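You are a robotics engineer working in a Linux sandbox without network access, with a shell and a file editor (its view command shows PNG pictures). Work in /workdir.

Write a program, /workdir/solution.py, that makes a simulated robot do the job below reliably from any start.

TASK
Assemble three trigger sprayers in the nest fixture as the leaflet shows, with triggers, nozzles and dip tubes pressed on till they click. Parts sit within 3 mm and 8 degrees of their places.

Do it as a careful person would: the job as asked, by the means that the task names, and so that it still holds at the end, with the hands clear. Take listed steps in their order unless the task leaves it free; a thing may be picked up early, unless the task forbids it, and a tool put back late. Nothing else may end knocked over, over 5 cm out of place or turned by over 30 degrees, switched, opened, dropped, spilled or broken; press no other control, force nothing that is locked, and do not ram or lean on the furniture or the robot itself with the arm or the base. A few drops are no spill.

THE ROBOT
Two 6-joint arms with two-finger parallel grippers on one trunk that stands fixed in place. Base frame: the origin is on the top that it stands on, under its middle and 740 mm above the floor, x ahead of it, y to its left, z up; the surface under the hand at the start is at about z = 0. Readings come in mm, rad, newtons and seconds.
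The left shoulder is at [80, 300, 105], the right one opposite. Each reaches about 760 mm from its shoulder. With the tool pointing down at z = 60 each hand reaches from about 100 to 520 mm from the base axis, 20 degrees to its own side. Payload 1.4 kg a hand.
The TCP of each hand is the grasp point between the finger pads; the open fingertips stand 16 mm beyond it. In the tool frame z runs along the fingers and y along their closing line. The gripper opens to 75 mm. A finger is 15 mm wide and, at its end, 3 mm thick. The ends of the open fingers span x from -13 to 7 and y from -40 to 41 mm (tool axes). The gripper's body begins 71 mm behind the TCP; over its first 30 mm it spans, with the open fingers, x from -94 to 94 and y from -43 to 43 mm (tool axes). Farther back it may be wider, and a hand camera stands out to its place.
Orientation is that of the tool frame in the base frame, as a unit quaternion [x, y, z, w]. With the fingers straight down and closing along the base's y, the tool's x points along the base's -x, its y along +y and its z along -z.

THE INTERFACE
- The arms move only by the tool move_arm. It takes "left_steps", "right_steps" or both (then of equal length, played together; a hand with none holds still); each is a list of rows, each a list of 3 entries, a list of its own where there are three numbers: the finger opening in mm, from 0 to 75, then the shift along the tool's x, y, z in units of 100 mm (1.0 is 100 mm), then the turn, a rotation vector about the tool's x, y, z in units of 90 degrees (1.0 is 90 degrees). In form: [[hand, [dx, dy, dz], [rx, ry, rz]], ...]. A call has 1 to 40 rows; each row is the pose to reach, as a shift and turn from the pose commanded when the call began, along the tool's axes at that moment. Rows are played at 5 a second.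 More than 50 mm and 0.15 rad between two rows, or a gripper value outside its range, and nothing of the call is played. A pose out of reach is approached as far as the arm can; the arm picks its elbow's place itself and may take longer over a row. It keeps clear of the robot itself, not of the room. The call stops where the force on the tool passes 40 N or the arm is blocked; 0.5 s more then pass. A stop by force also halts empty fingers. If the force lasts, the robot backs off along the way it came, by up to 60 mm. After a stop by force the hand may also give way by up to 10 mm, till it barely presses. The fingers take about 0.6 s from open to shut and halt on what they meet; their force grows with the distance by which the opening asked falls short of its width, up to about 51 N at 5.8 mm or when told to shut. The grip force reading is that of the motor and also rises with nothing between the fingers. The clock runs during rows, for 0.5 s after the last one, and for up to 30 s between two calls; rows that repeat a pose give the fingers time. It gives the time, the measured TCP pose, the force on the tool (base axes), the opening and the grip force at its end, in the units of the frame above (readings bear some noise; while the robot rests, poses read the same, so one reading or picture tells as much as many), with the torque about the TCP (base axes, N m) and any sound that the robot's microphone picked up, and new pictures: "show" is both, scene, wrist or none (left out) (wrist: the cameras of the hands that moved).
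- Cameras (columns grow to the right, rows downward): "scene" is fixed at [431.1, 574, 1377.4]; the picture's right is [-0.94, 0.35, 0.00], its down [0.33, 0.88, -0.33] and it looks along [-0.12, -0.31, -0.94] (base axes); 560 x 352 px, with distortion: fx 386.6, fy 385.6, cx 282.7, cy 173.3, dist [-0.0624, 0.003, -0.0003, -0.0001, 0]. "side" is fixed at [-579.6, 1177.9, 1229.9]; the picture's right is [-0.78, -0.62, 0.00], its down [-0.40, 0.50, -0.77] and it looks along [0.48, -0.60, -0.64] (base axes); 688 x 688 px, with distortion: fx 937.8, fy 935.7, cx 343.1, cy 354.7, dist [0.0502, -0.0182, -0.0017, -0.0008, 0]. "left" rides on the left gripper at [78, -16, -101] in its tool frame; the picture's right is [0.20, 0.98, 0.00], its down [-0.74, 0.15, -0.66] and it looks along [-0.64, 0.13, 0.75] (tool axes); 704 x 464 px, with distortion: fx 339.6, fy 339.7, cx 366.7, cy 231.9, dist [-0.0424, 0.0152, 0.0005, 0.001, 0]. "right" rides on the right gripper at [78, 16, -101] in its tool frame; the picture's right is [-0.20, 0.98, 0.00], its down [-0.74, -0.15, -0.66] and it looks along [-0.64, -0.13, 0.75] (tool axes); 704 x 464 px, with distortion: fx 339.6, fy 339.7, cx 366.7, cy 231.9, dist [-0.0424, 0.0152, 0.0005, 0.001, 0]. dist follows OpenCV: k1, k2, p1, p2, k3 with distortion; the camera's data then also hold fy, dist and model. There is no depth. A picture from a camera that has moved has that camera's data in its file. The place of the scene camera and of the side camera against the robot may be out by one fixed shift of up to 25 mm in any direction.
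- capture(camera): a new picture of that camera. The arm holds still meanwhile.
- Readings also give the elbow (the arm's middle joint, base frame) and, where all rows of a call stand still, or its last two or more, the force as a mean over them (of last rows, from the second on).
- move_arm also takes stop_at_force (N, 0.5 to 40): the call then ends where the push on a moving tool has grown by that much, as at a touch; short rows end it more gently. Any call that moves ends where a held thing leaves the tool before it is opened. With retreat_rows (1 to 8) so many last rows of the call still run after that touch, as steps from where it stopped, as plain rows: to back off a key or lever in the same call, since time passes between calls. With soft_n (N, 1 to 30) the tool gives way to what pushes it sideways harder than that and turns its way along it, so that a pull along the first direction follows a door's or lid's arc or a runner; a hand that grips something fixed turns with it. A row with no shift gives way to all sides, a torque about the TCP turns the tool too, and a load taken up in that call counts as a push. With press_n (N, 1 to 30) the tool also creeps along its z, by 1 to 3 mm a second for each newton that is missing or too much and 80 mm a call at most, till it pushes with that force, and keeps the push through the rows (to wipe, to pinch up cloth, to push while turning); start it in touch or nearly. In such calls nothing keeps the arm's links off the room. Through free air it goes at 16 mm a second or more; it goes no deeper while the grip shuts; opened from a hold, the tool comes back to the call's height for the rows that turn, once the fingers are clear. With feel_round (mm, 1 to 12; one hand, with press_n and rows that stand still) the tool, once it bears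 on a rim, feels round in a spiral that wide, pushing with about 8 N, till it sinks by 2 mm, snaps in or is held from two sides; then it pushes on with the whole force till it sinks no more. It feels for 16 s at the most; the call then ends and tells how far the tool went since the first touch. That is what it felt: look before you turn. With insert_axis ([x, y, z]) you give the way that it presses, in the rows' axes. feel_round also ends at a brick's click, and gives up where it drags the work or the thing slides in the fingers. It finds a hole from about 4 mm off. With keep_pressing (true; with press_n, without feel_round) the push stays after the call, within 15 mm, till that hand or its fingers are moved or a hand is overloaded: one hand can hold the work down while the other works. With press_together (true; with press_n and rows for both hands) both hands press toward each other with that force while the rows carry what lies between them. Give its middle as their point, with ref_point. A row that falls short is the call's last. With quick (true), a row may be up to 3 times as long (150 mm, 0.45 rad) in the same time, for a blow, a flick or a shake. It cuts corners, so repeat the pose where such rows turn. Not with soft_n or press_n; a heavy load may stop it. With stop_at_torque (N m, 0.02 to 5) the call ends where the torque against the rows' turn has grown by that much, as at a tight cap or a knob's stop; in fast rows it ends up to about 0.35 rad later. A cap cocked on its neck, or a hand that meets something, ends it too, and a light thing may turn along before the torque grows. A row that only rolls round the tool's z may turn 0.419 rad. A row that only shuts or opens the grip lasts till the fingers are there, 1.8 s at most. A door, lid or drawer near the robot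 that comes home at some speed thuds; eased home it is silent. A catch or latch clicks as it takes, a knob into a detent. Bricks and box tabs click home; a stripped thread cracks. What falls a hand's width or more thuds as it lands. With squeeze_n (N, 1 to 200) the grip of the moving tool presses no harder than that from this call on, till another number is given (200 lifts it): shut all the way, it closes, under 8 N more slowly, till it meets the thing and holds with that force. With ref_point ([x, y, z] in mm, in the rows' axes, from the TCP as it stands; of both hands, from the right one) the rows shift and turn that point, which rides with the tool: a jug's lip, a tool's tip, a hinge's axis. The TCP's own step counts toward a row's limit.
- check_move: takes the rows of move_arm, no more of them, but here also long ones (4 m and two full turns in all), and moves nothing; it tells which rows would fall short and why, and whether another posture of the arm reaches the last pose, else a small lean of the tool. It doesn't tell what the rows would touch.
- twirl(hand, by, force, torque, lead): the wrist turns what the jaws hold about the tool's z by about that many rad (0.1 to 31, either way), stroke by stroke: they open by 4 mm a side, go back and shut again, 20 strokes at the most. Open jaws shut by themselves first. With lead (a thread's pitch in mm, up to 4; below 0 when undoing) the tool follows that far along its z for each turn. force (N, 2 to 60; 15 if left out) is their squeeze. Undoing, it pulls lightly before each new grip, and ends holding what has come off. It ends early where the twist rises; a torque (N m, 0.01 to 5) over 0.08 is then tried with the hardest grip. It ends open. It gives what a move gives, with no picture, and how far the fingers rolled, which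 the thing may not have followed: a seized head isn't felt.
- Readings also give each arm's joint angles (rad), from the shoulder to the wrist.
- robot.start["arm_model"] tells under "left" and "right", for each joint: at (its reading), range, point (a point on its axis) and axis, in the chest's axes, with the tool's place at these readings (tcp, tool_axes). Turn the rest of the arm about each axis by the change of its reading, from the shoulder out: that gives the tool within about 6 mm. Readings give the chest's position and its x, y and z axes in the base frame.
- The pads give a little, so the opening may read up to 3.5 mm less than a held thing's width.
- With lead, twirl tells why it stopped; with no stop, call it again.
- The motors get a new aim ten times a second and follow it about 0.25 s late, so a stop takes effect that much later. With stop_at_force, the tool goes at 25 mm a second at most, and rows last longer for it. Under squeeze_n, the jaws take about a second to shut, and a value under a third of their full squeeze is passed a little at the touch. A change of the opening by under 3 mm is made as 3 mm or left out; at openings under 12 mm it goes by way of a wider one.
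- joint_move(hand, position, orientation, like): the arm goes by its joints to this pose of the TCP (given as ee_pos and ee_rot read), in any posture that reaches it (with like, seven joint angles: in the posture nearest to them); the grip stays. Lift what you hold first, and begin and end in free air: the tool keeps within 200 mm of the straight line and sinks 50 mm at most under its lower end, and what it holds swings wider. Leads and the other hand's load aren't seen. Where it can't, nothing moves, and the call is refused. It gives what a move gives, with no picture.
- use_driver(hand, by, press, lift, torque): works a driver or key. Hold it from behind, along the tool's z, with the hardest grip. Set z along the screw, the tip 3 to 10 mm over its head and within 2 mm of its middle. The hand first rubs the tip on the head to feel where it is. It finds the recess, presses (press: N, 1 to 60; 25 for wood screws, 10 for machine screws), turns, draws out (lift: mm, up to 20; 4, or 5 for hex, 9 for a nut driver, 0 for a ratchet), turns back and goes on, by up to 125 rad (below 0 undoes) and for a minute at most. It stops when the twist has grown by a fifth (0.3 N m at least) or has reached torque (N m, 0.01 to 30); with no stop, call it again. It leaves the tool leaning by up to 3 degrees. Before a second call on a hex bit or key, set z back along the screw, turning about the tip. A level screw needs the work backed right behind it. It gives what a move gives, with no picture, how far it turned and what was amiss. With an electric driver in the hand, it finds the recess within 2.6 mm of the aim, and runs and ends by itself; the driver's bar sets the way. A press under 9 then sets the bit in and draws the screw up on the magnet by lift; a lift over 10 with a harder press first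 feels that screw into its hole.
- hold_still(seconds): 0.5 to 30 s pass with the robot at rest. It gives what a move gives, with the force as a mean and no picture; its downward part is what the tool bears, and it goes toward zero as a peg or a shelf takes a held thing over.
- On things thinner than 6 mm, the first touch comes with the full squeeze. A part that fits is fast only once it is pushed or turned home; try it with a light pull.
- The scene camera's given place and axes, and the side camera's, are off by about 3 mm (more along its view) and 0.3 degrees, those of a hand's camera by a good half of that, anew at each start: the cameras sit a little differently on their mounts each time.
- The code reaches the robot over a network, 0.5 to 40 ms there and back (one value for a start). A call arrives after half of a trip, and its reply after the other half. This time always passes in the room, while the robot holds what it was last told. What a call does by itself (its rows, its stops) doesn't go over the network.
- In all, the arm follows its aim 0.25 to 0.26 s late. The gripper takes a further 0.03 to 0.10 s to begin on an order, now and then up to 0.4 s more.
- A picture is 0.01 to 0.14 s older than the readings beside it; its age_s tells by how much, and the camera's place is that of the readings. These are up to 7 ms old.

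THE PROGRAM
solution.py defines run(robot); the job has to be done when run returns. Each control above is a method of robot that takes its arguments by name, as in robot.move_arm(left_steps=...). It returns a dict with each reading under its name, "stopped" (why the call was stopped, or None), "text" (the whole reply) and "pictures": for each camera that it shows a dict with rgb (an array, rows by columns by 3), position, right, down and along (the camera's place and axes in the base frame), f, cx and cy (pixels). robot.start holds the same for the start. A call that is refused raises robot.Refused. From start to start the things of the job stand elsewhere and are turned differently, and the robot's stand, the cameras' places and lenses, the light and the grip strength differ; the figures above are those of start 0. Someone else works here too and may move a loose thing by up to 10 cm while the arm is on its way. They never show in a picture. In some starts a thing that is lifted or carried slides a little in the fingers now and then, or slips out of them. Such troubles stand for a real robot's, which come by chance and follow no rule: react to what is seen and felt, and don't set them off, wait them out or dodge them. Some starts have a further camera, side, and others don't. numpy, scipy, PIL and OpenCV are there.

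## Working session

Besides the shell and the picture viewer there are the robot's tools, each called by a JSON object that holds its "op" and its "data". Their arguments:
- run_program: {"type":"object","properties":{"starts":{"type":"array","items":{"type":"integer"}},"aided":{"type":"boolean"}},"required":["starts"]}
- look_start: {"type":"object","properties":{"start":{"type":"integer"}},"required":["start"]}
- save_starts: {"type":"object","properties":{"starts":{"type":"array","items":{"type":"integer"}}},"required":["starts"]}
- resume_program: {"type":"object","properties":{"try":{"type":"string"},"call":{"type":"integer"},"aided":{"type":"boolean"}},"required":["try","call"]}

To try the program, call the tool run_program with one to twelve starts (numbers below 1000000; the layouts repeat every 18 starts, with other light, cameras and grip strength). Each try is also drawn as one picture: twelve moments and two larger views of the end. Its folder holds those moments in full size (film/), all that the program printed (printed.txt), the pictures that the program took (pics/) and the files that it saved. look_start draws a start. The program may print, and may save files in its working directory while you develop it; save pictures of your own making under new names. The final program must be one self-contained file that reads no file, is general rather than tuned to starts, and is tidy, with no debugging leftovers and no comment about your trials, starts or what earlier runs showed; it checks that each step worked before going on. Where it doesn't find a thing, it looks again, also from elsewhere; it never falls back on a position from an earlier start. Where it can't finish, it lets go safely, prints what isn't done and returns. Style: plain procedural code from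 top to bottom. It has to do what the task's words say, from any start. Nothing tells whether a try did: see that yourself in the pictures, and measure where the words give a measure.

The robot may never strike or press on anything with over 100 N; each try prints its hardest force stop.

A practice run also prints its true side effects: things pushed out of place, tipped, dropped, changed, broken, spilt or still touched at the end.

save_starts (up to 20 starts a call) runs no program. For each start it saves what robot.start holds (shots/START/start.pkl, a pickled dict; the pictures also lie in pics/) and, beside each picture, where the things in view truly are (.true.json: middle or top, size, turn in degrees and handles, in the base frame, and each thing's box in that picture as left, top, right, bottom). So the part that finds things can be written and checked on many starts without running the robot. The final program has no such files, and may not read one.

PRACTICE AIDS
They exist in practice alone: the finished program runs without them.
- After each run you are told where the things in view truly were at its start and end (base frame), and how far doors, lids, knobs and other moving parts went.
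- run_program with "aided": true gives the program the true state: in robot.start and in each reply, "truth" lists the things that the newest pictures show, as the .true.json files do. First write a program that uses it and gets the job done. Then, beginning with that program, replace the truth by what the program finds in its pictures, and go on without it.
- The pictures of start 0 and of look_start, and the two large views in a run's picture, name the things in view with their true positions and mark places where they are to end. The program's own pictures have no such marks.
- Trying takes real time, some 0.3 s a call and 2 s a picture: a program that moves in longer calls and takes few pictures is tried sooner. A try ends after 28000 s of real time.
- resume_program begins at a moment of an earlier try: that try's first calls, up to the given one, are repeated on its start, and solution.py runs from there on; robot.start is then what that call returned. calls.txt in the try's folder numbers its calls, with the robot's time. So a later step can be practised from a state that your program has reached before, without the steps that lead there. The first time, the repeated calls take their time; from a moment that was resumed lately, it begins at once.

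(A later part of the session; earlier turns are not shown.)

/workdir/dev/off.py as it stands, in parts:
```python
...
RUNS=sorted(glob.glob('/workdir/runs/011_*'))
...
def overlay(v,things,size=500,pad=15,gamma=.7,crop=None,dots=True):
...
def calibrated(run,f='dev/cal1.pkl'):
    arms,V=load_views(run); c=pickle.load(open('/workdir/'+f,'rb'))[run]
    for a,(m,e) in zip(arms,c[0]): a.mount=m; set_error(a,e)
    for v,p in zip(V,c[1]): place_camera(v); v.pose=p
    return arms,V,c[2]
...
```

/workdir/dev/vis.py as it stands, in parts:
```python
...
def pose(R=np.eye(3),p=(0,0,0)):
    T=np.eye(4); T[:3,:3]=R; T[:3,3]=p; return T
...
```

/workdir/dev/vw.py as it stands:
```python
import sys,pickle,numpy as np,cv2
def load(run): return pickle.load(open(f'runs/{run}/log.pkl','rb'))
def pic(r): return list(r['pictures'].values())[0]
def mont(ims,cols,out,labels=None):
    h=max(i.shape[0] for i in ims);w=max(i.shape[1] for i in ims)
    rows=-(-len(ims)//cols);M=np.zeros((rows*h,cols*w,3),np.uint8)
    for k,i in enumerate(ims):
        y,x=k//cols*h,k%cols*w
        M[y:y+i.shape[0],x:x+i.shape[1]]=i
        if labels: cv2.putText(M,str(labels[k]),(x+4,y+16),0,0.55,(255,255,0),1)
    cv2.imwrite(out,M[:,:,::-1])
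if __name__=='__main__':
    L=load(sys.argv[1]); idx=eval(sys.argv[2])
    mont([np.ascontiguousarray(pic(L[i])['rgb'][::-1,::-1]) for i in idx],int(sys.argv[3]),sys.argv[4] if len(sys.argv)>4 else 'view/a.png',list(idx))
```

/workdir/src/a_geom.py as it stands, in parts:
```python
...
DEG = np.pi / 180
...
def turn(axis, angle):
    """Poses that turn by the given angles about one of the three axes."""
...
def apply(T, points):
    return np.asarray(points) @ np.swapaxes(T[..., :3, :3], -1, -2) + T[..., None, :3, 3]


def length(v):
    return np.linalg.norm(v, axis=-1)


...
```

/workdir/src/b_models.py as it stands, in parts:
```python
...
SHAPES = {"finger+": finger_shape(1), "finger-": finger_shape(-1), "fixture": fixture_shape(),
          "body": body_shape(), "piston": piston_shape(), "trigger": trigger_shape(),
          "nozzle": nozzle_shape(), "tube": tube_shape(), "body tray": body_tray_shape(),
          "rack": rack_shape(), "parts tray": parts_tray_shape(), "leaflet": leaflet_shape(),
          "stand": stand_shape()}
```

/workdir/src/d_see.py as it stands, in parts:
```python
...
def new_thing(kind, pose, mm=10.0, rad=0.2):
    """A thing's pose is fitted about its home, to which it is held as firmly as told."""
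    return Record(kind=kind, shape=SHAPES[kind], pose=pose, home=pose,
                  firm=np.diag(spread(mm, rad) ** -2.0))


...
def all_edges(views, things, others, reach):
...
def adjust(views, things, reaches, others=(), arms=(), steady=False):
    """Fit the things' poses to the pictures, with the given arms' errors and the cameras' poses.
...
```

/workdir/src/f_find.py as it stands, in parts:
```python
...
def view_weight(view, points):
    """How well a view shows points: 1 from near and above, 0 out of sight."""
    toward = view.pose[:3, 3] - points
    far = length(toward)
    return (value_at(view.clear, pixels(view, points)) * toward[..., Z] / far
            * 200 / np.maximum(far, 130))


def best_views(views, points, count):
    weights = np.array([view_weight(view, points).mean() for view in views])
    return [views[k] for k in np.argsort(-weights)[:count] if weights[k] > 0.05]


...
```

```bash
cd /workdir && cat > dev/t.py <<'E'
exec(open('dev/off.py').read())
kind=sys.argv[1]; S=SHAPES[kind]; hit=np.zeros(len(S.points)); tot=hit+1e-3; C=[]
NM={'btray':'body tray','ptray':'parts tray'}
for run in RUNS:
    arms,V,T=calibrated(run,'dev/cal3.pkl'); T=[new_thing(NM.get(k,k),p) for k,p in T]
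    for t in T:
        if t.kind!=kind: continue
        for v in best_views(V,apply(t.pose,S.corners),3):
            p=new_thing(kind,t.pose,1,.02); O=[o for o in T if o is not t]; adjust([v],[p],(2,2),O,steady=True)
            for f in all_edges([v],[p],O,1.5): hit[f.index]+=np.abs(f.offsets).min(1)<.9; tot[f.index]+=1
            w=view_weight(v,apply(p.pose,S.corners))
            if w.min()>0: C.append((length(v.pose[:3,3]-p.pose[:3,3]),overlay(v,[p],400,crop=[p],pad=6,dots=False,gamma=1.4),overlay(v,[p],400,crop=[p],pad=6,gamma=1.4)))
C.sort(key=lambda c:c[0]); ims=[c[1] for c in C[:4]]+[c[2] for c in C[:4]]+[c[1] for c in C[4:8]]
for az in (20,110,200,290):
    im=np.zeros((400,400,3),np.uint8); P=apply(turn(X,-65*DEG)@turn(Z,az*DEG),S.points-S.middle)*190/S.radius
    for (x,y,z),h,n in zip(P,hit,tot):
        if n>4: cv2.circle(im,(int(200+x),int(200-y)),2,(int(255*(1-h/n)),int(255*h/n),0),-1)
    ims.append(im)
mont(ims,4,'view/a.png')
E
rm -f view/*; OMP_NUM_THREADS=1 python3 dev/t.py body
```

```text
(no output)
```

View /workdir/view/a.png

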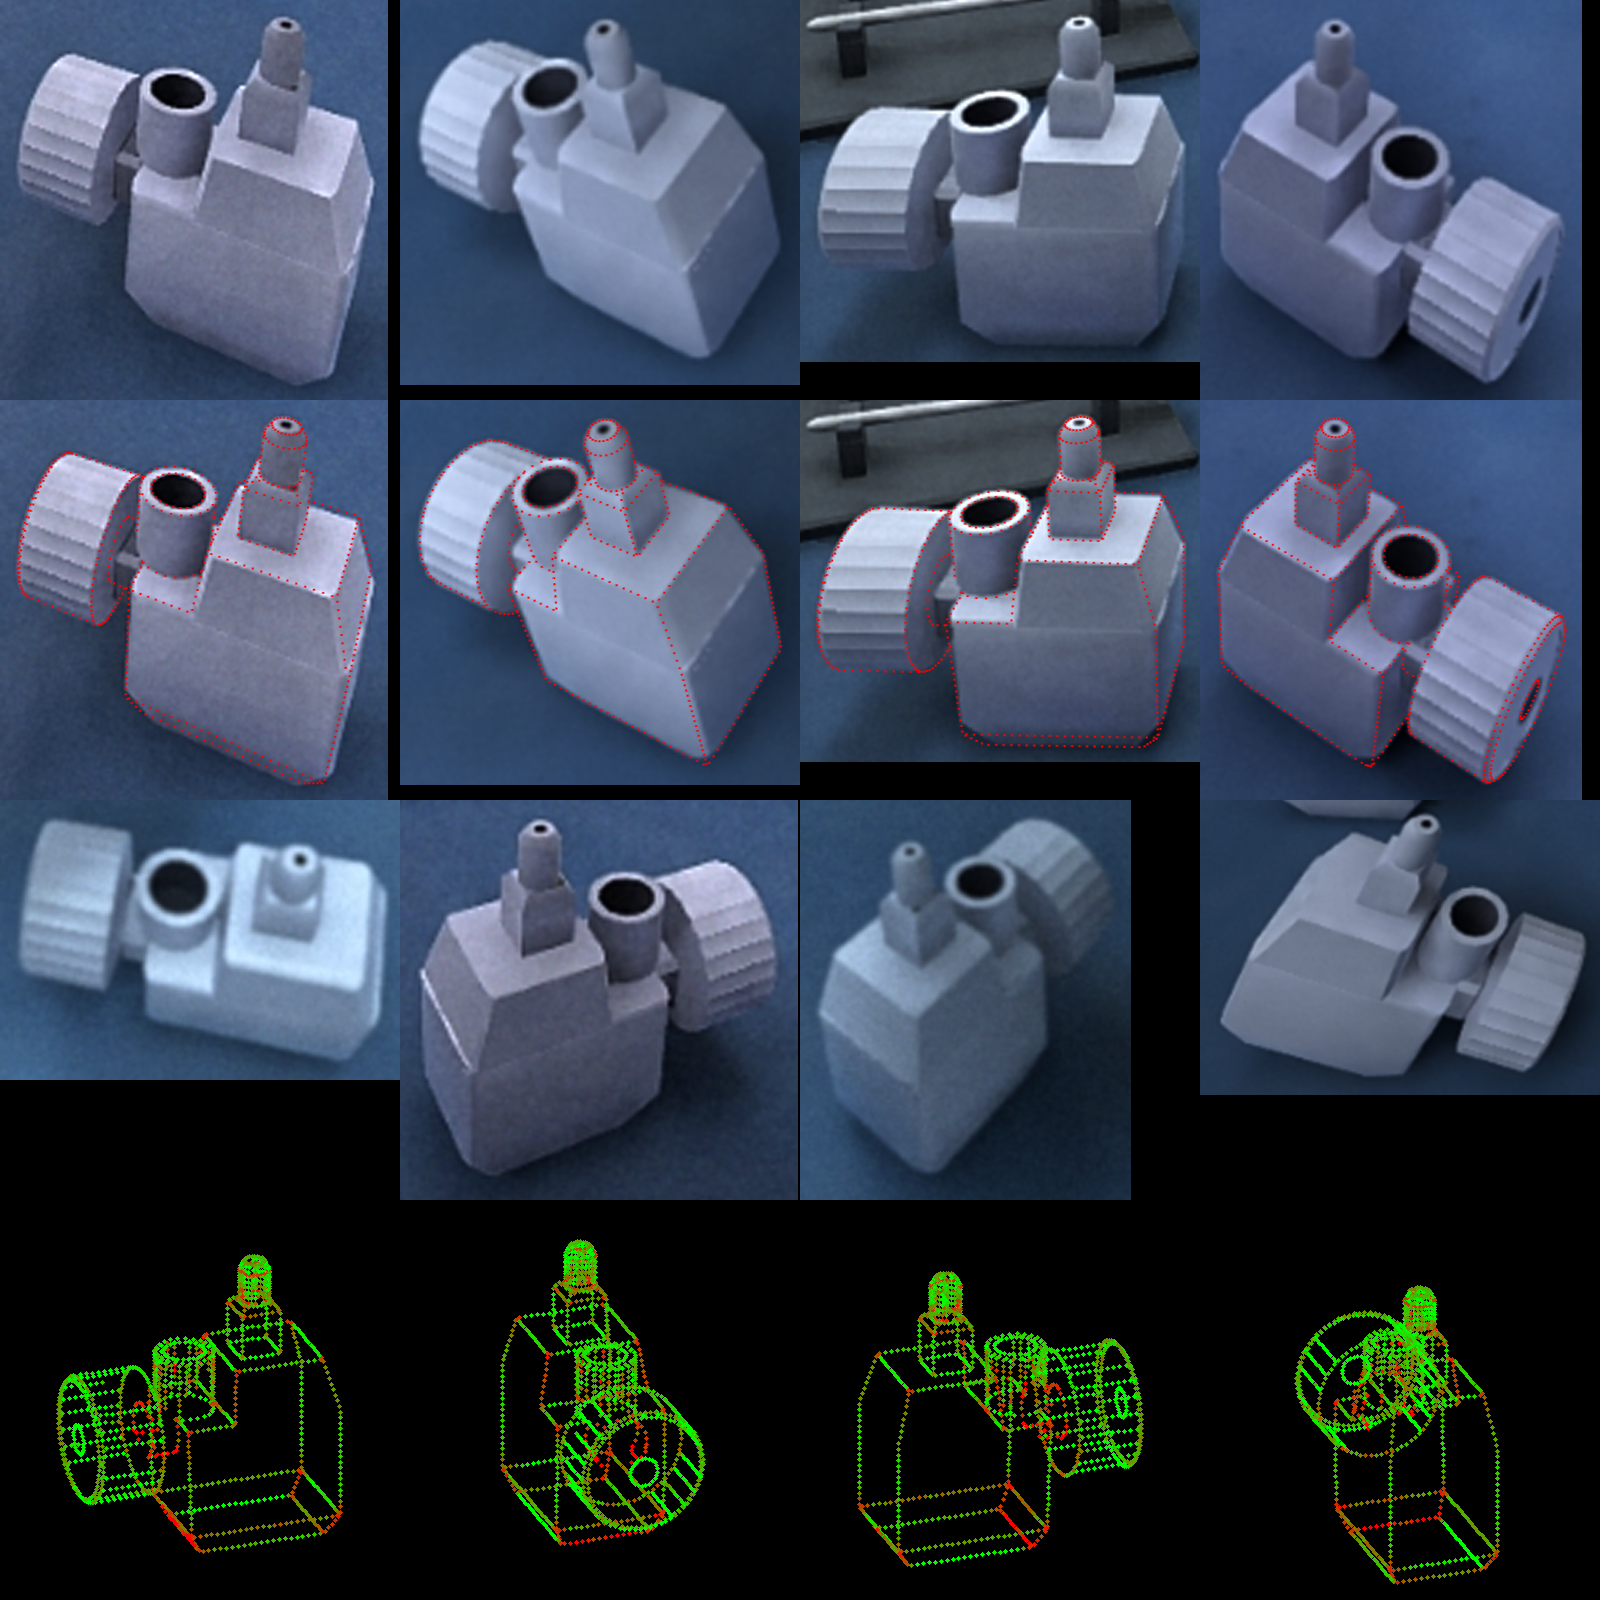

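```bash
cd /workdir && wc -l src/*.py dev/*.py
```

```text
    91 src/a_geom.py
   204 src/b_models.py
   204 src/c_arm.py
   341 src/d_see.py
   128 src/e_space.py
    61 src/f_find.py
   205 src/g_parts.py
    29 dev/dv.py
    44 dev/err.py
    12 dev/exp.py
    32 dev/kin.py
    33 dev/lib0.py
    39 dev/lib1.py
    14 dev/lin.py
    52 dev/lin2.py
    39 dev/mfing.py
    29 dev/mfix.py
    31 dev/mock.py
    10 dev/mont.py
    78 dev/mparts.py
    47 dev/mstat.py
    89 dev/off.py
    12 dev/overview.py
    42 dev/pfit.py
    35 dev/rough.py
    19 dev/t.py
    17 dev/t2.py
    22 dev/t3.py
   118 dev/vis.py
    14 dev/vw.py
    21 dev/wrap.py
  2112 total
```

```bash
cd /workdir && cat src/a_geom.py src/b_models.py src/c_arm.py
```

```text
"""Assemble three trigger sprayers in the nest fixture.

The hand cameras find the fixture, the trays and the loose parts by fitting edge
models to their pictures; the same fits calibrate the arms. Each part is then
picked, turned or passed on by way of the table where need be, lined up with its
seat by sight, pressed home and checked. Lengths are in mm, angles in rad, and a
pose is a 4 x 4 matrix.
"""
from types import SimpleNamespace as Record

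import cv2
import numpy as np
from scipy.spatial import ConvexHull
from scipy.spatial.transform import Rotation

DEG = np.pi / 180
X, Y, Z = 0, 1, 2


# ---------------------------------------------------------------- poses

def turn(axis, angle):
    """Poses that turn by the given angles about one of the three axes."""
    angle = np.asarray(angle, float)
    i, j = (axis + 1) % 3, (axis + 2) % 3
    T = np.zeros(angle.shape + (4, 4)) + np.eye(4)
    T[..., i, i] = T[..., j, j] = np.cos(angle)
    T[..., j, i] = np.sin(angle)
    T[..., i, j] = -np.sin(angle)
    return T


def shift(x=0.0, y=0.0, z=0.0):
    T = np.zeros(np.broadcast(x, y, z).shape + (4, 4)) + np.eye(4)
    T[..., X, 3], T[..., Y, 3], T[..., Z, 3] = x, y, z
    return T


def inv(T):
    out = T.copy()
    out[..., :3, :3] = np.swapaxes(T[..., :3, :3], -1, -2)
    out[..., :3, 3:] = -out[..., :3, :3] @ T[..., :3, 3:]
    return out


def apply(T, points):
    return np.asarray(points) @ np.swapaxes(T[..., :3, :3], -1, -2) + T[..., None, :3, 3]


def length(v):
    return np.linalg.norm(v, axis=-1)


def unit(v):
    return v / np.maximum(length(v), 1e-9)[..., None]


def spin(twist):
    """Poses that turn by the given rotation vectors."""
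    twist = np.asarray(twist, float)
    angle = length(twist)[..., None, None]
    K = np.zeros(twist.shape[:-1] + (4, 4))
    K[..., (Z, X, Y), (Y, Z, X)] = unit(twist)
    K = K - np.swapaxes(K, -1, -2)
    return np.eye(4) + np.sin(angle) * K + (1 - np.cos(angle)) * K @ K


def nudge(T, step):
    """T shifted by step[:3] and turned about its own origin by step[3:]."""
    step = np.asarray(step, float)
    out = spin(step[..., 3:]) @ T
    out[..., :3, 3] = T[..., :3, 3] + step[..., :3]
    return out


def angle_between(A, B):
    return np.arccos(np.clip(((A * B)[..., :3, :3].sum((-1, -2)) - 1) / 2, -1, 1))


def gap(A, B):
    """The step that nudges B onto A."""
    R = A[..., :3, :3] @ np.swapaxes(B[..., :3, :3], -1, -2)
    axis = (R - np.swapaxes(R, -1, -2))[..., (Z, X, Y), (Y, Z, X)]
    angle = np.arctan2(length(axis), np.trace(R, axis1=-2, axis2=-1) - 1)
    return np.concatenate([(A - B)[..., :3, 3], unit(axis) * angle[..., None]], -1)


def spread(mm, rad):
    return np.repeat([mm, rad], 3)


# ---------------------------------------------------------------- shapes

def rect(x0, x1, y0, y1, z):
    return [(x0, y0, z), (x1, y0, z), (x1, y1, z), (x0, y1, z)]


def square(x, y, half, z):
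    return rect(x - half, x + half, y - half, y + half, z)


def box(x0, x1, y0, y1, z0, z1):
    return rect(x0, x1, y0, y1, z0) + rect(x0, x1, y0, y1, z1)


def ring(x, y, z, radius, axis=Z, count=24):
    angles = np.arange(count) * 2 * np.pi / count
    return [(x + a, y + b, z) if axis == Z else (x, y + a, z + b)
            for a, b in zip(radius * np.sin(angles), radius * np.cos(angles))]


def depth_in(planes, points):
    return -(points @ planes[:, :3].T + planes[:, 3]).max(-1)


def shape(solids, marks=(), step=1.5, bulk=()):
    """A union of convex solids, with points sampled along its edges.

    A mark is an outline drawn on a face: (corners, the face's normal, shade), where
    the shade is 1 if it is darker inside, -1 if lighter and 0 if either. Bulk is
    roughly known: it takes room and hides things, but gives no edges.
    """
    solids = [np.array(s, float) for s in [*solids, *bulk]]
    hulls = [ConvexHull(s) for s in solids]
    planes = [h.equations[np.unique(h.equations.round(3) + 0.0, axis=0, return_index=True)[1]]
              for h in hulls]
    edges = []
    for k, hull in enumerate(hulls[:len(hulls) - len(bulk)]):
        for i, corners in enumerate(hull.points[hull.simplices]):
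            for c, j in enumerate(hull.neighbors[i]):
                n1, n2 = hull.equations[i, :3], hull.equations[j, :3]
                if j > i and n1 @ n2 < 0.9995:
                    edges.append((corners[c - 1], corners[c - 2], n1, n2, n1 @ n2 < 0.94, k, 0))
    for corners, normal, shade in marks:
        A = np.array(corners, float)
        sense = np.sign(np.cross(A[1] - A[0], A[2] - A[1]) @ normal)
        edges += [(a, b, normal, normal, True, -1, shade * sense)
                  for a, b in zip(A, np.roll(A, -1, 0))]
    rows = []
    for a, b, n1, n2, *rest in edges:
        count = max(1, round(length(b - a) / step))
        rows += [(*(a + (b - a) * (i + 0.5) / count), *(b - a) / count, *n1, *n2, *rest)
                 for i in range(count)]
    rows = np.array(rows)
    P, N1, N2, owner = rows[:, :3], rows[:, 6:9], rows[:, 9:12], rows[:, 13]

    def filled(points):
        return np.any([(depth_in(p, points) > 0) & (owner != k) for k, p in enumerate(planes)], 0)

    keep = ~(filled(P + 0.1 * N1 - 0.02 * N2) & filled(P + 0.1 * N2 - 0.02 * N1))
    for A, B in ((N1, N2), (N2, N1)):
        beyond = P + 0.3 * unit(B - A * (A * B).sum(1, keepdims=True))
        keep &= ~filled(beyond - 0.12 * A) | filled(beyond + 0.12 * A)
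    rows = rows[keep | (owner < 0)]
    corners = np.vstack(solids)
    middle = (corners.min(0) + corners.max(0)) / 2
    return Record(solids=solids, planes=planes, corners=corners, middle=middle,
                  radius=length(corners - middle).max(), points=rows[:, :3], along=rows[:, 3:6],
                  n1=rows[:, 6:9], n2=rows[:, 9:12], sharp=rows[:, 12] > 0, mark=rows[:, 13] < 0,
                  shade=rows[:, 14])


TIP = 15.5                      # the fingertips' place along the tool's z
FINGER = np.array([             # z, back, front, inner face, outer face
    [TIP, -5.95, 6.1, -0.09, 2.85], [-11.1, -29.1, 6.1, 0.75, 7.65],
    [-42, -57, 6.5, 2.83, 20.3], [-52, -68, 6.6, 3.5, 23.5], [-70, -94, 6.6, 3.5, 23.5]])


def finger_shape(side):
    levels = [rect(back, front, side * inner, side * outer, z)
              for z, back, front, inner, outer in FINGER]
    form = shape([a + b for a, b in zip(levels, levels[1:])])
    form.sharp[:] = False
    form.n1[form.points[:, Z] < -41] = 0
    return form


NEST_PITCH, PLATE = 85.0, 16.0


def pockets(pitch, floor):
    solids = []
    for y in (-pitch, 0, pitch):
        near, far = y - 21.55, y + 21.55
        solids += [box(-34.4, -15.8, near, far, floor, floor + 14),
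                   box(27.2, 36, near, far, floor, floor + 33.7)
                   + rect(30.2, 36, near, far, floor + 37.7)]
        solids += [box(-15.8, 27.2, y + s * 14.63, y + s * 21.55, floor, floor + 14.8)
                   + rect(-15.8, 27.2, y + s * 16.6, y + s * 21.55, floor + 16.8) for s in (-1, 1)]
    return solids


def plate(x, y, top, bevel):
    return (box(-x, x, -y, y, bevel, top - bevel)
            + box(bevel - x, x - bevel, bevel - y, y - bevel, 0, top))


def fixture_shape():
    bolts = [ring(x, y, PLATE, 6, count=6) + ring(x, y, PLATE + 3.4, 6, count=6)
             for x in (-36.5, 36.5) for y in (-128, 128)]
    return shape([plate(48.55, 140.05, PLATE, 2.1)] + pockets(NEST_PITCH, PLATE) + bolts, step=3)


def lathe(axis, x, z, *steps):
    """A round solid from pairs of (place along the axis, radius)."""
    return sum((ring(x, 0, at, r) if axis == Z else ring(at, 0, z, r, X) for at, r in steps), [])


def body_tray_shape():
    return shape([plate(44.2, 102, 6, 1.5)], step=3, bulk=[
        box(*span, y - 24, y + 24, 6, top)
        for y in (-66, 0, 66) for span, top in (((-36, 26), 23.5), ((26, 38), 44.5))])


def rack_shape():
    return shape([plate(58, 75, 6, 1.2)] + [box(x - 2.8, x + 2.8, y - 7.8, y + 7.8, 6, 21.5)
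                                            for x in (-34.8, 34.8) for y in (-48, 0, 48)], step=3)


def parts_tray_shape():
    solids = [plate(85, 100, 8, 1.7)]
    for y in (-62, 0, 62):
        solids += [lathe(Z, 60, 0, (8, 2.9), (12, 2.9)) + np.array([0, y, 0]),
                   box(7.5, 16.5, y - 4.5, y + 4.5, 8, 17), box(-68.6, -51.4, y - 8.6, y + 8.6, 8, 12),
                   box(-8.3, -5.7, y - 5.7, y + 5.7, 8, 16.3)]
    return shape(solids, step=3)


def leaflet_shape():
    """The leaning card, from the middle of its lower edge."""
    return shape([rect(0, 3, -210, 210, 1) + rect(148, 151, -210, 210, 265),
                  box(0, 192, -210, 210, 0, 1)], step=6)


def stand_shape():
    """The robot's mast and the feet of its arms."""
    return shape([lathe(Z, 0, 0, (0, 50), (38, 50))], bulk=[
        box(-40, 35, -32, 32, 38, 90), rect(-40, 25, -25, 25, 90) + rect(-150, -60, -25, 25, 400),
        *[box(25, 95, y - 100, y + 100, 0, 1.5) for y in (-300, 300)],
        *[ring(60, y, 0, 36) + ring(66, y, 140, 46) for y in (-300, 300)]])


POST, BORE, COLLAR = 3.65, -14.6, 29.5      # a body's x of post and bore, and z of its collar


def body_shape():
    solids = [rect(-14.7, 17.4, -11.6, 11.6, 0) + rect(-17.7, 21, -13.94, 13.94, 5.3)
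              + rect(-18.6, 21, -13.94, 13.94, 33.8),
              rect(-6.4, 21, -13.94, 13.94, 33.8) + rect(-5.3, 17.25, -11.6, 11.6, 47),
              square(POST, 0, 5.06, 47) + square(POST, 0, 5.06, 58.3) + square(POST, 0, 3.56, 59.9),
              lathe(Z, POST, 0, (59.9, 3.67), (68.3, 3.67), (70.5, 2.56)),
              lathe(Z, BORE, 0, (33.8, 7.27), (49.1, 7.27)),
              lathe(X, 0, COLLAR, (-25.4, 6.9), (-18.6, 6.9)),
              lathe(X, 0, COLLAR, (-42, 14.8), (-41.2, 15.7), (-25.5, 15.7))]
    return shape(solids, [(ring(BORE, 0, 49.1, 5.16), (0, 0, 1), 1),
                          (ring(-42, 0, COLLAR, 3.64, X), (-1, 0, 0), 1)])


def piston_shape():
    return shape([lathe(Z, 0, 0, (0, 3.3), (1.2, 4.9), (20, 4.9))],
                 [(ring(0, 0, 20, 1.85, count=12), (0, 0, 1), 1)], 1.0)


def trigger_shape():
    ribs = [[(x, y, z) for y in (-8.33, 8.33) for z in heights] for x, heights in zip(
        np.linspace(-8.33, -37.55, 5),
        ((8.3, 12.28), (8.66, 11.5), (10.34, 13.5), (14.5, 17.7), (21.4, 25)))]
    hub = square(0, 0, 8.33, 0) + square(0, 0, 8.33, 12.28)
    return shape([hub] + [a + b for a, b in zip(ribs, ribs[1:])],
                 [(square(0, 0, 5.22, 12.28), (0, 0, 1), 0), (square(0, 0, 6.4, 0), (0, 0, -1), 0)],
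                 1.2)


def nozzle_shape():
    return shape([square(0, 0, 8.5, 0) + square(0, 0, 8.5, 13.14) + square(0, 0, 6.6, 15.63)],
                 [(ring(0, 0, 15.7, 2.96), (0, 0, 1), -1)], 1.0)


def tube_shape():
    return shape([lathe(X, 0, 0, (-108, 1.92), (-21.06, 1.92)),
                  lathe(X, 0, 0, (-21.06, 3.9), (-19.56, 5.92), (-8.66, 5.92)),
                  lathe(X, 0, 0, (-8.66, 3.05), (-0.9, 3.05), (0, 1.9))])


VIOLET = ("trigger", "nozzle")
TRAYS = ("parts tray", "rack", "body tray")
CLEAR_ROWS = 0.78               # the gripper's body fills a hand picture below this share

SHAPES = {"finger+": finger_shape(1), "finger-": finger_shape(-1), "fixture": fixture_shape(),
          "body": body_shape(), "piston": piston_shape(), "trigger": trigger_shape(),
          "nozzle": nozzle_shape(), "tube": tube_shape(), "body tray": body_tray_shape(),
          "rack": rack_shape(), "parts tray": parts_tray_shape(), "leaflet": leaflet_shape(),
          "stand": stand_shape()}


# ---------------------------------------------------------------- the arms

UPPER_ARM, FOREARM, WRIST, ELBOW_BEND = 264.0, 252.24, 73.9, 0.24017
JOINT_MIN = np.array([-2.583, -1.536, 0.035, -1.536, 0.035, -2.059])
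JOINT_MAX = np.array([2.583, 2.059, 3.054, 1.536, 3.107, 2.059])
FRICTION = np.array([1.0, 2.5, 3.0, 8.0, 8.0, 9.0]) * 1e-3      # rad by which a joint trails
STIFFNESS = np.array([250, 300, 350, 17, 15, 10]) * 1e3         # N mm per rad


def links(arm, q):
    """Frames of the six joints and of the tool."""
    q = np.moveaxis(np.asarray(q, float), -1, 0)
    s = arm.side
    steps = (shift(60, 300 * s, 104.9) @ turn(Z, -s * q[0]),
             shift(20) @ turn(Y, q[1]),
             shift(z=UPPER_ARM) @ turn(Y, q[2] - ELBOW_BEND),
             shift(z=FOREARM) @ turn(Y, q[3] + ELBOW_BEND),
             shift(z=WRIST) @ turn(X, -s * (q[4] - np.pi / 2)),
             turn(Z, -s * q[5]),
             shift(44, 0, 166.4))
    frames = [steps[0]]
    for step in steps[1:]:
        frames.append(frames[-1] @ step)
    return frames


def tool_at(arm, q):
    return links(arm, q)[-1]


def joints_for(arm, T):
    """Joint angles for tool poses; nan where the arm is too short."""
    s = arm.side
    wrist = (shift(-60, -300 * s, -104.9) @ T @ shift(-44, 0, -166.4))[..., :3, 3]
    swing = np.arctan2(wrist[..., Y], wrist[..., X])
    M = turn(Z, -swing) @ T
    dip = np.arctan2(M[..., X, Z], M[..., Z, Z]) % (2 * np.pi)
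    out = np.hypot(wrist[..., X], wrist[..., Y]) - 20 - WRIST * np.sin(dip)
    up = wrist[..., Z] - WRIST * np.cos(dip)
    fold = (out ** 2 + up ** 2 - UPPER_ARM ** 2 - FOREARM ** 2) / (2 * UPPER_ARM * FOREARM)
    elbow = np.arccos(np.where(np.abs(fold) < 0.97, fold, np.nan))
    lean = np.arctan2(out, up) - np.arctan2(FOREARM * np.sin(elbow),
                                            UPPER_ARM + FOREARM * np.cos(elbow))
    return np.stack([-s * swing, lean, elbow + ELBOW_BEND, dip - lean - elbow - ELBOW_BEND,
                     np.pi / 2 + s * np.arcsin(np.clip(M[..., Y, Z], -1, 1)),
                     -s * np.arctan2(M[..., Y, X], M[..., Y, Y])], -1)


def leeway(q):
    """How far the joints stay from their limits."""
    return np.nan_to_num(np.minimum(q - JOINT_MIN, JOINT_MAX - q).min(-1), nan=-1.0)


def jacobian(arm, q, point=None):
    frames = links(arm, q)
    point = frames[-1][:3, 3] if point is None else point
    s = arm.side
    axes = np.array([sign * F[:3, k] for F, k, sign
                     in zip(frames, (Z, Y, Y, Y, X, Z), (-s, 1, 1, 1, -s, -s))])
    return np.vstack([np.cross(axes, point - np.array(frames[:6])[:, :3, 3]).T, axes.T])


def error_terms(arm, q, way):
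    """How the true joint angles depart from those read: offsets, sag, gain and backlash."""
    frames = links(arm, q)
    weight = -0.013 * jacobian(arm, q, (frames[5] @ shift(z=15))[:3, 3])[Z]
    weight[:3] -= 0.010 * jacobian(arm, q, (frames[2] + frames[3])[:3, 3] / 2)[Z, :3]
    weight[:2] -= 0.006 * jacobian(arm, q, frames[2][:3, 3])[Z, :2]
    weight[3:] = -0.007 * jacobian(arm, q, (frames[5] @ shift(z=60))[:3, 3])[Z, 3:]
    return np.hstack([np.eye(6), np.diag(weight - [0, 8, 5, 0, 0, 0]),
                      np.diag(q - [0, 0.3, 1.6, 1.0, 1.57, 0]), np.diag(way), np.zeros((6, 6))])


ERROR_UNITS = np.concatenate([np.full(24, DEG), spread(1, DEG)])
ERROR_MEAN = ERROR_UNITS * np.ravel([       # offset, sag, gain, backlash; the pose of the base
    [0, 0.75, -0.2, 0, 0, 0], [0, 0.04, 0.13, 0.85, 0.55, 0], [0, -0.05, -0.07, -0.06, -0.45, 0],
    [-0.11, -0.03, -0.01, -0.04, -0.06, -0.04], [-0.2, 0, 0.9, 0, -0.95, 0]])
ERROR_SPREAD = ERROR_UNITS * np.ravel([
    [0.5, 0.4, 0.5, 2.5, 2.5, 3.5], [0.01, 0.03, 0.04, 0.2, 0.15, 0.01], [0.1] * 6,
    [0.02] * 6, [1.0, 1.0, 0.7, 0.3, 0.4, 0.01]])


def base_pose(arm, error):
    """Where the arm truly stands, given that its readings are zeroed on the first pose."""
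    tip = tool_at(arm, arm.first + error @ arm.first_terms.T)[..., :3, 3]
    return (nudge(shift(*tool_at(arm, arm.first)[:3, 3]), error[..., -6:])
            @ shift(*np.moveaxis(-tip, -1, 0)))


def set_error(arm, error):
    arm.error, arm.base = error, base_pose(arm, error)


def true_joints(arm, q):
    return q + error_terms(arm, q, arm.way) @ arm.error


def read_joints(arm, true):
    """The readings at which the joints truly stand at the given angles."""
    return 2 * true - arm.error[:6] - true_joints(arm, true - arm.error[:6])


def hand_at(arm, true):
    return arm.base @ tool_at(arm, true)


def reach(arm, T):
    """True joint angles for true tool poses."""
    return joints_for(arm, inv(arm.base) @ T)


def hand_now(arm):
    return hand_at(arm, true_joints(arm, arm.q))


def reported_pose(reply, name):
    T = shift(*reply[name + "_ee_pos"])
    T[:3, :3] = Rotation.from_quat(reply[name + "_ee_rot"]).as_matrix()
    return T


def take_readings(arm, reply):
    """Merge the joint and pose readings, which are each a little noisy."""
    q = np.delete(np.array(reply[arm.name + "_joint angles"], float), 2)
    noise = spread(0.15, 0.0008)
    J = jacobian(arm, q) / noise[:, None]
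    miss = gap(reported_pose(reply, arm.name), tool_at(arm, q)) / noise
    arm.q = q + np.linalg.solve(J.T @ J + np.eye(6) / 0.0007 ** 2, J.T @ miss)
    arm.width = float(reply[arm.name + "_width"])
    arm.force = np.array(reply.get(arm.name + "_mean force", reply[arm.name + "_wrist_force"]))


def new_arm(name, side, start):
    arm = Record(name=name, side=side, way=np.zeros(6), bias=np.zeros(6), opening=75.0)
    take_readings(arm, start)
    arm.aim = tool_at(arm, arm.q)
    arm.mount = inv(arm.aim) @ camera_pose(start["pictures"][name])
    arm.first, arm.first_terms = arm.q, error_terms(arm, arm.q, arm.way)
    set_error(arm, ERROR_MEAN)
    return arm


def posture(arm, swing, out, up, lean, roll=0):
    """Joint angles for a hand swung outward, leaning away and rolled by so many degrees."""
    q = joints_for(arm, shift(60 + out, 300 * arm.side, up) @ turn(Y, np.pi - lean * DEG))
    return q + np.array([-swing, 0, 0, 0, 0, roll]) * DEG


def play(job, arm, aims, **options):
    """Command a run of joint angles, one a row. False if the robot cut it short."""
    poses = tool_at(arm, np.clip(aims, JOINT_MIN + 0.004, JOINT_MAX - 0.004))
    rows = []
    for before, after in zip([arm.aim, *poses], poses):
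        step = gap(after, before)
        parts = int(max(length(step[:3]) / 49, length(step[3:]) / 0.147)) + 1
        rows += [nudge(before, step * (k + 1) / parts) for k in range(parts)]
    for first in range(0, len(rows), 40):
        chunk = rows[first:first + 40]
        steps = [gap(inv(arm.aim) @ T, np.eye(4)) for T in chunk]
        reply = job.robot.move_arm(**options, **{arm.name + "_steps": [
            [float(arm.opening), (s[:3] / 100).tolist(), (s[3:] / (90 * DEG)).tolist()]
            for s in steps]})
        before = arm.q
        take_readings(arm, reply)
        arm.way = np.clip(arm.way + (arm.q - before) / 0.002, -1, 1)
        job.clicks += "click" in reply["text"]
        if reply["stopped"] or "out of reach" in reply["text"]:
            line = np.array([nudge(A, gap(B, A) * u) for A, B in zip([arm.aim, *chunk], chunk)
                             for u in np.linspace(0, 1, 25)])
            miss = (line - tool_at(arm, arm.q)) * [100, 100, 100, 1]
            arm.aim = line[np.argmin((miss ** 2).sum((1, 2)))]
            if length(gap(arm.aim, tool_at(arm, arm.q)) / spread(10, 0.06)) > 1:
                arm.aim = tool_at(arm, arm.q)
            return False
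        arm.aim = chunk[-1]
    return True


def follow(job, arm, route, pace=40.0, rest=2, **options):
    """Move through true joint angles at up to pace mm a row, allowing for friction."""
    points = np.array([arm.q] + [read_joints(arm, q) for q in route])
    lag = joints_for(arm, arm.aim) - arm.q - arm.bias
    aims = [points[0] + lag + arm.bias]
    for before, after in zip(points, points[1:]):
        lag = np.clip(lag + 3 * (after - before), -FRICTION, FRICTION)
        aims += list(np.linspace(aims[-1], after + lag + arm.bias, 9)[1:])
    poses = tool_at(arm, aims)
    steps = np.array([gap(B, A) for A, B in zip(poses, poses[1:])])
    run = np.cumsum([0, *np.maximum(length(steps[:, :3]), 320 * length(steps[:, 3:])) + 1e-6])
    count = int(run[-1] / pace) + 2
    speed = np.minimum(1, np.minimum(np.arange(count), np.arange(count)[::-1]) * 0.5 + 0.5)
    marks = np.concatenate([np.cumsum(speed) / speed.sum(), np.ones(rest)]) * run[-1]
    done = play(job, arm, np.transpose([np.interp(marks, run, a) for a in np.transpose(aims)]),
                **options)
    if done and run[-1] > 60:
        arm.bias += 0.5 * np.clip(points[-1] - arm.q, -0.03, 0.03)
    return done


def set_fingers(job, arm, opening, rows=2, **options):
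    arm.opening = float(np.clip(opening, 0, 75))
    return play(job, arm, [joints_for(arm, arm.aim)] * rows, **options)
```

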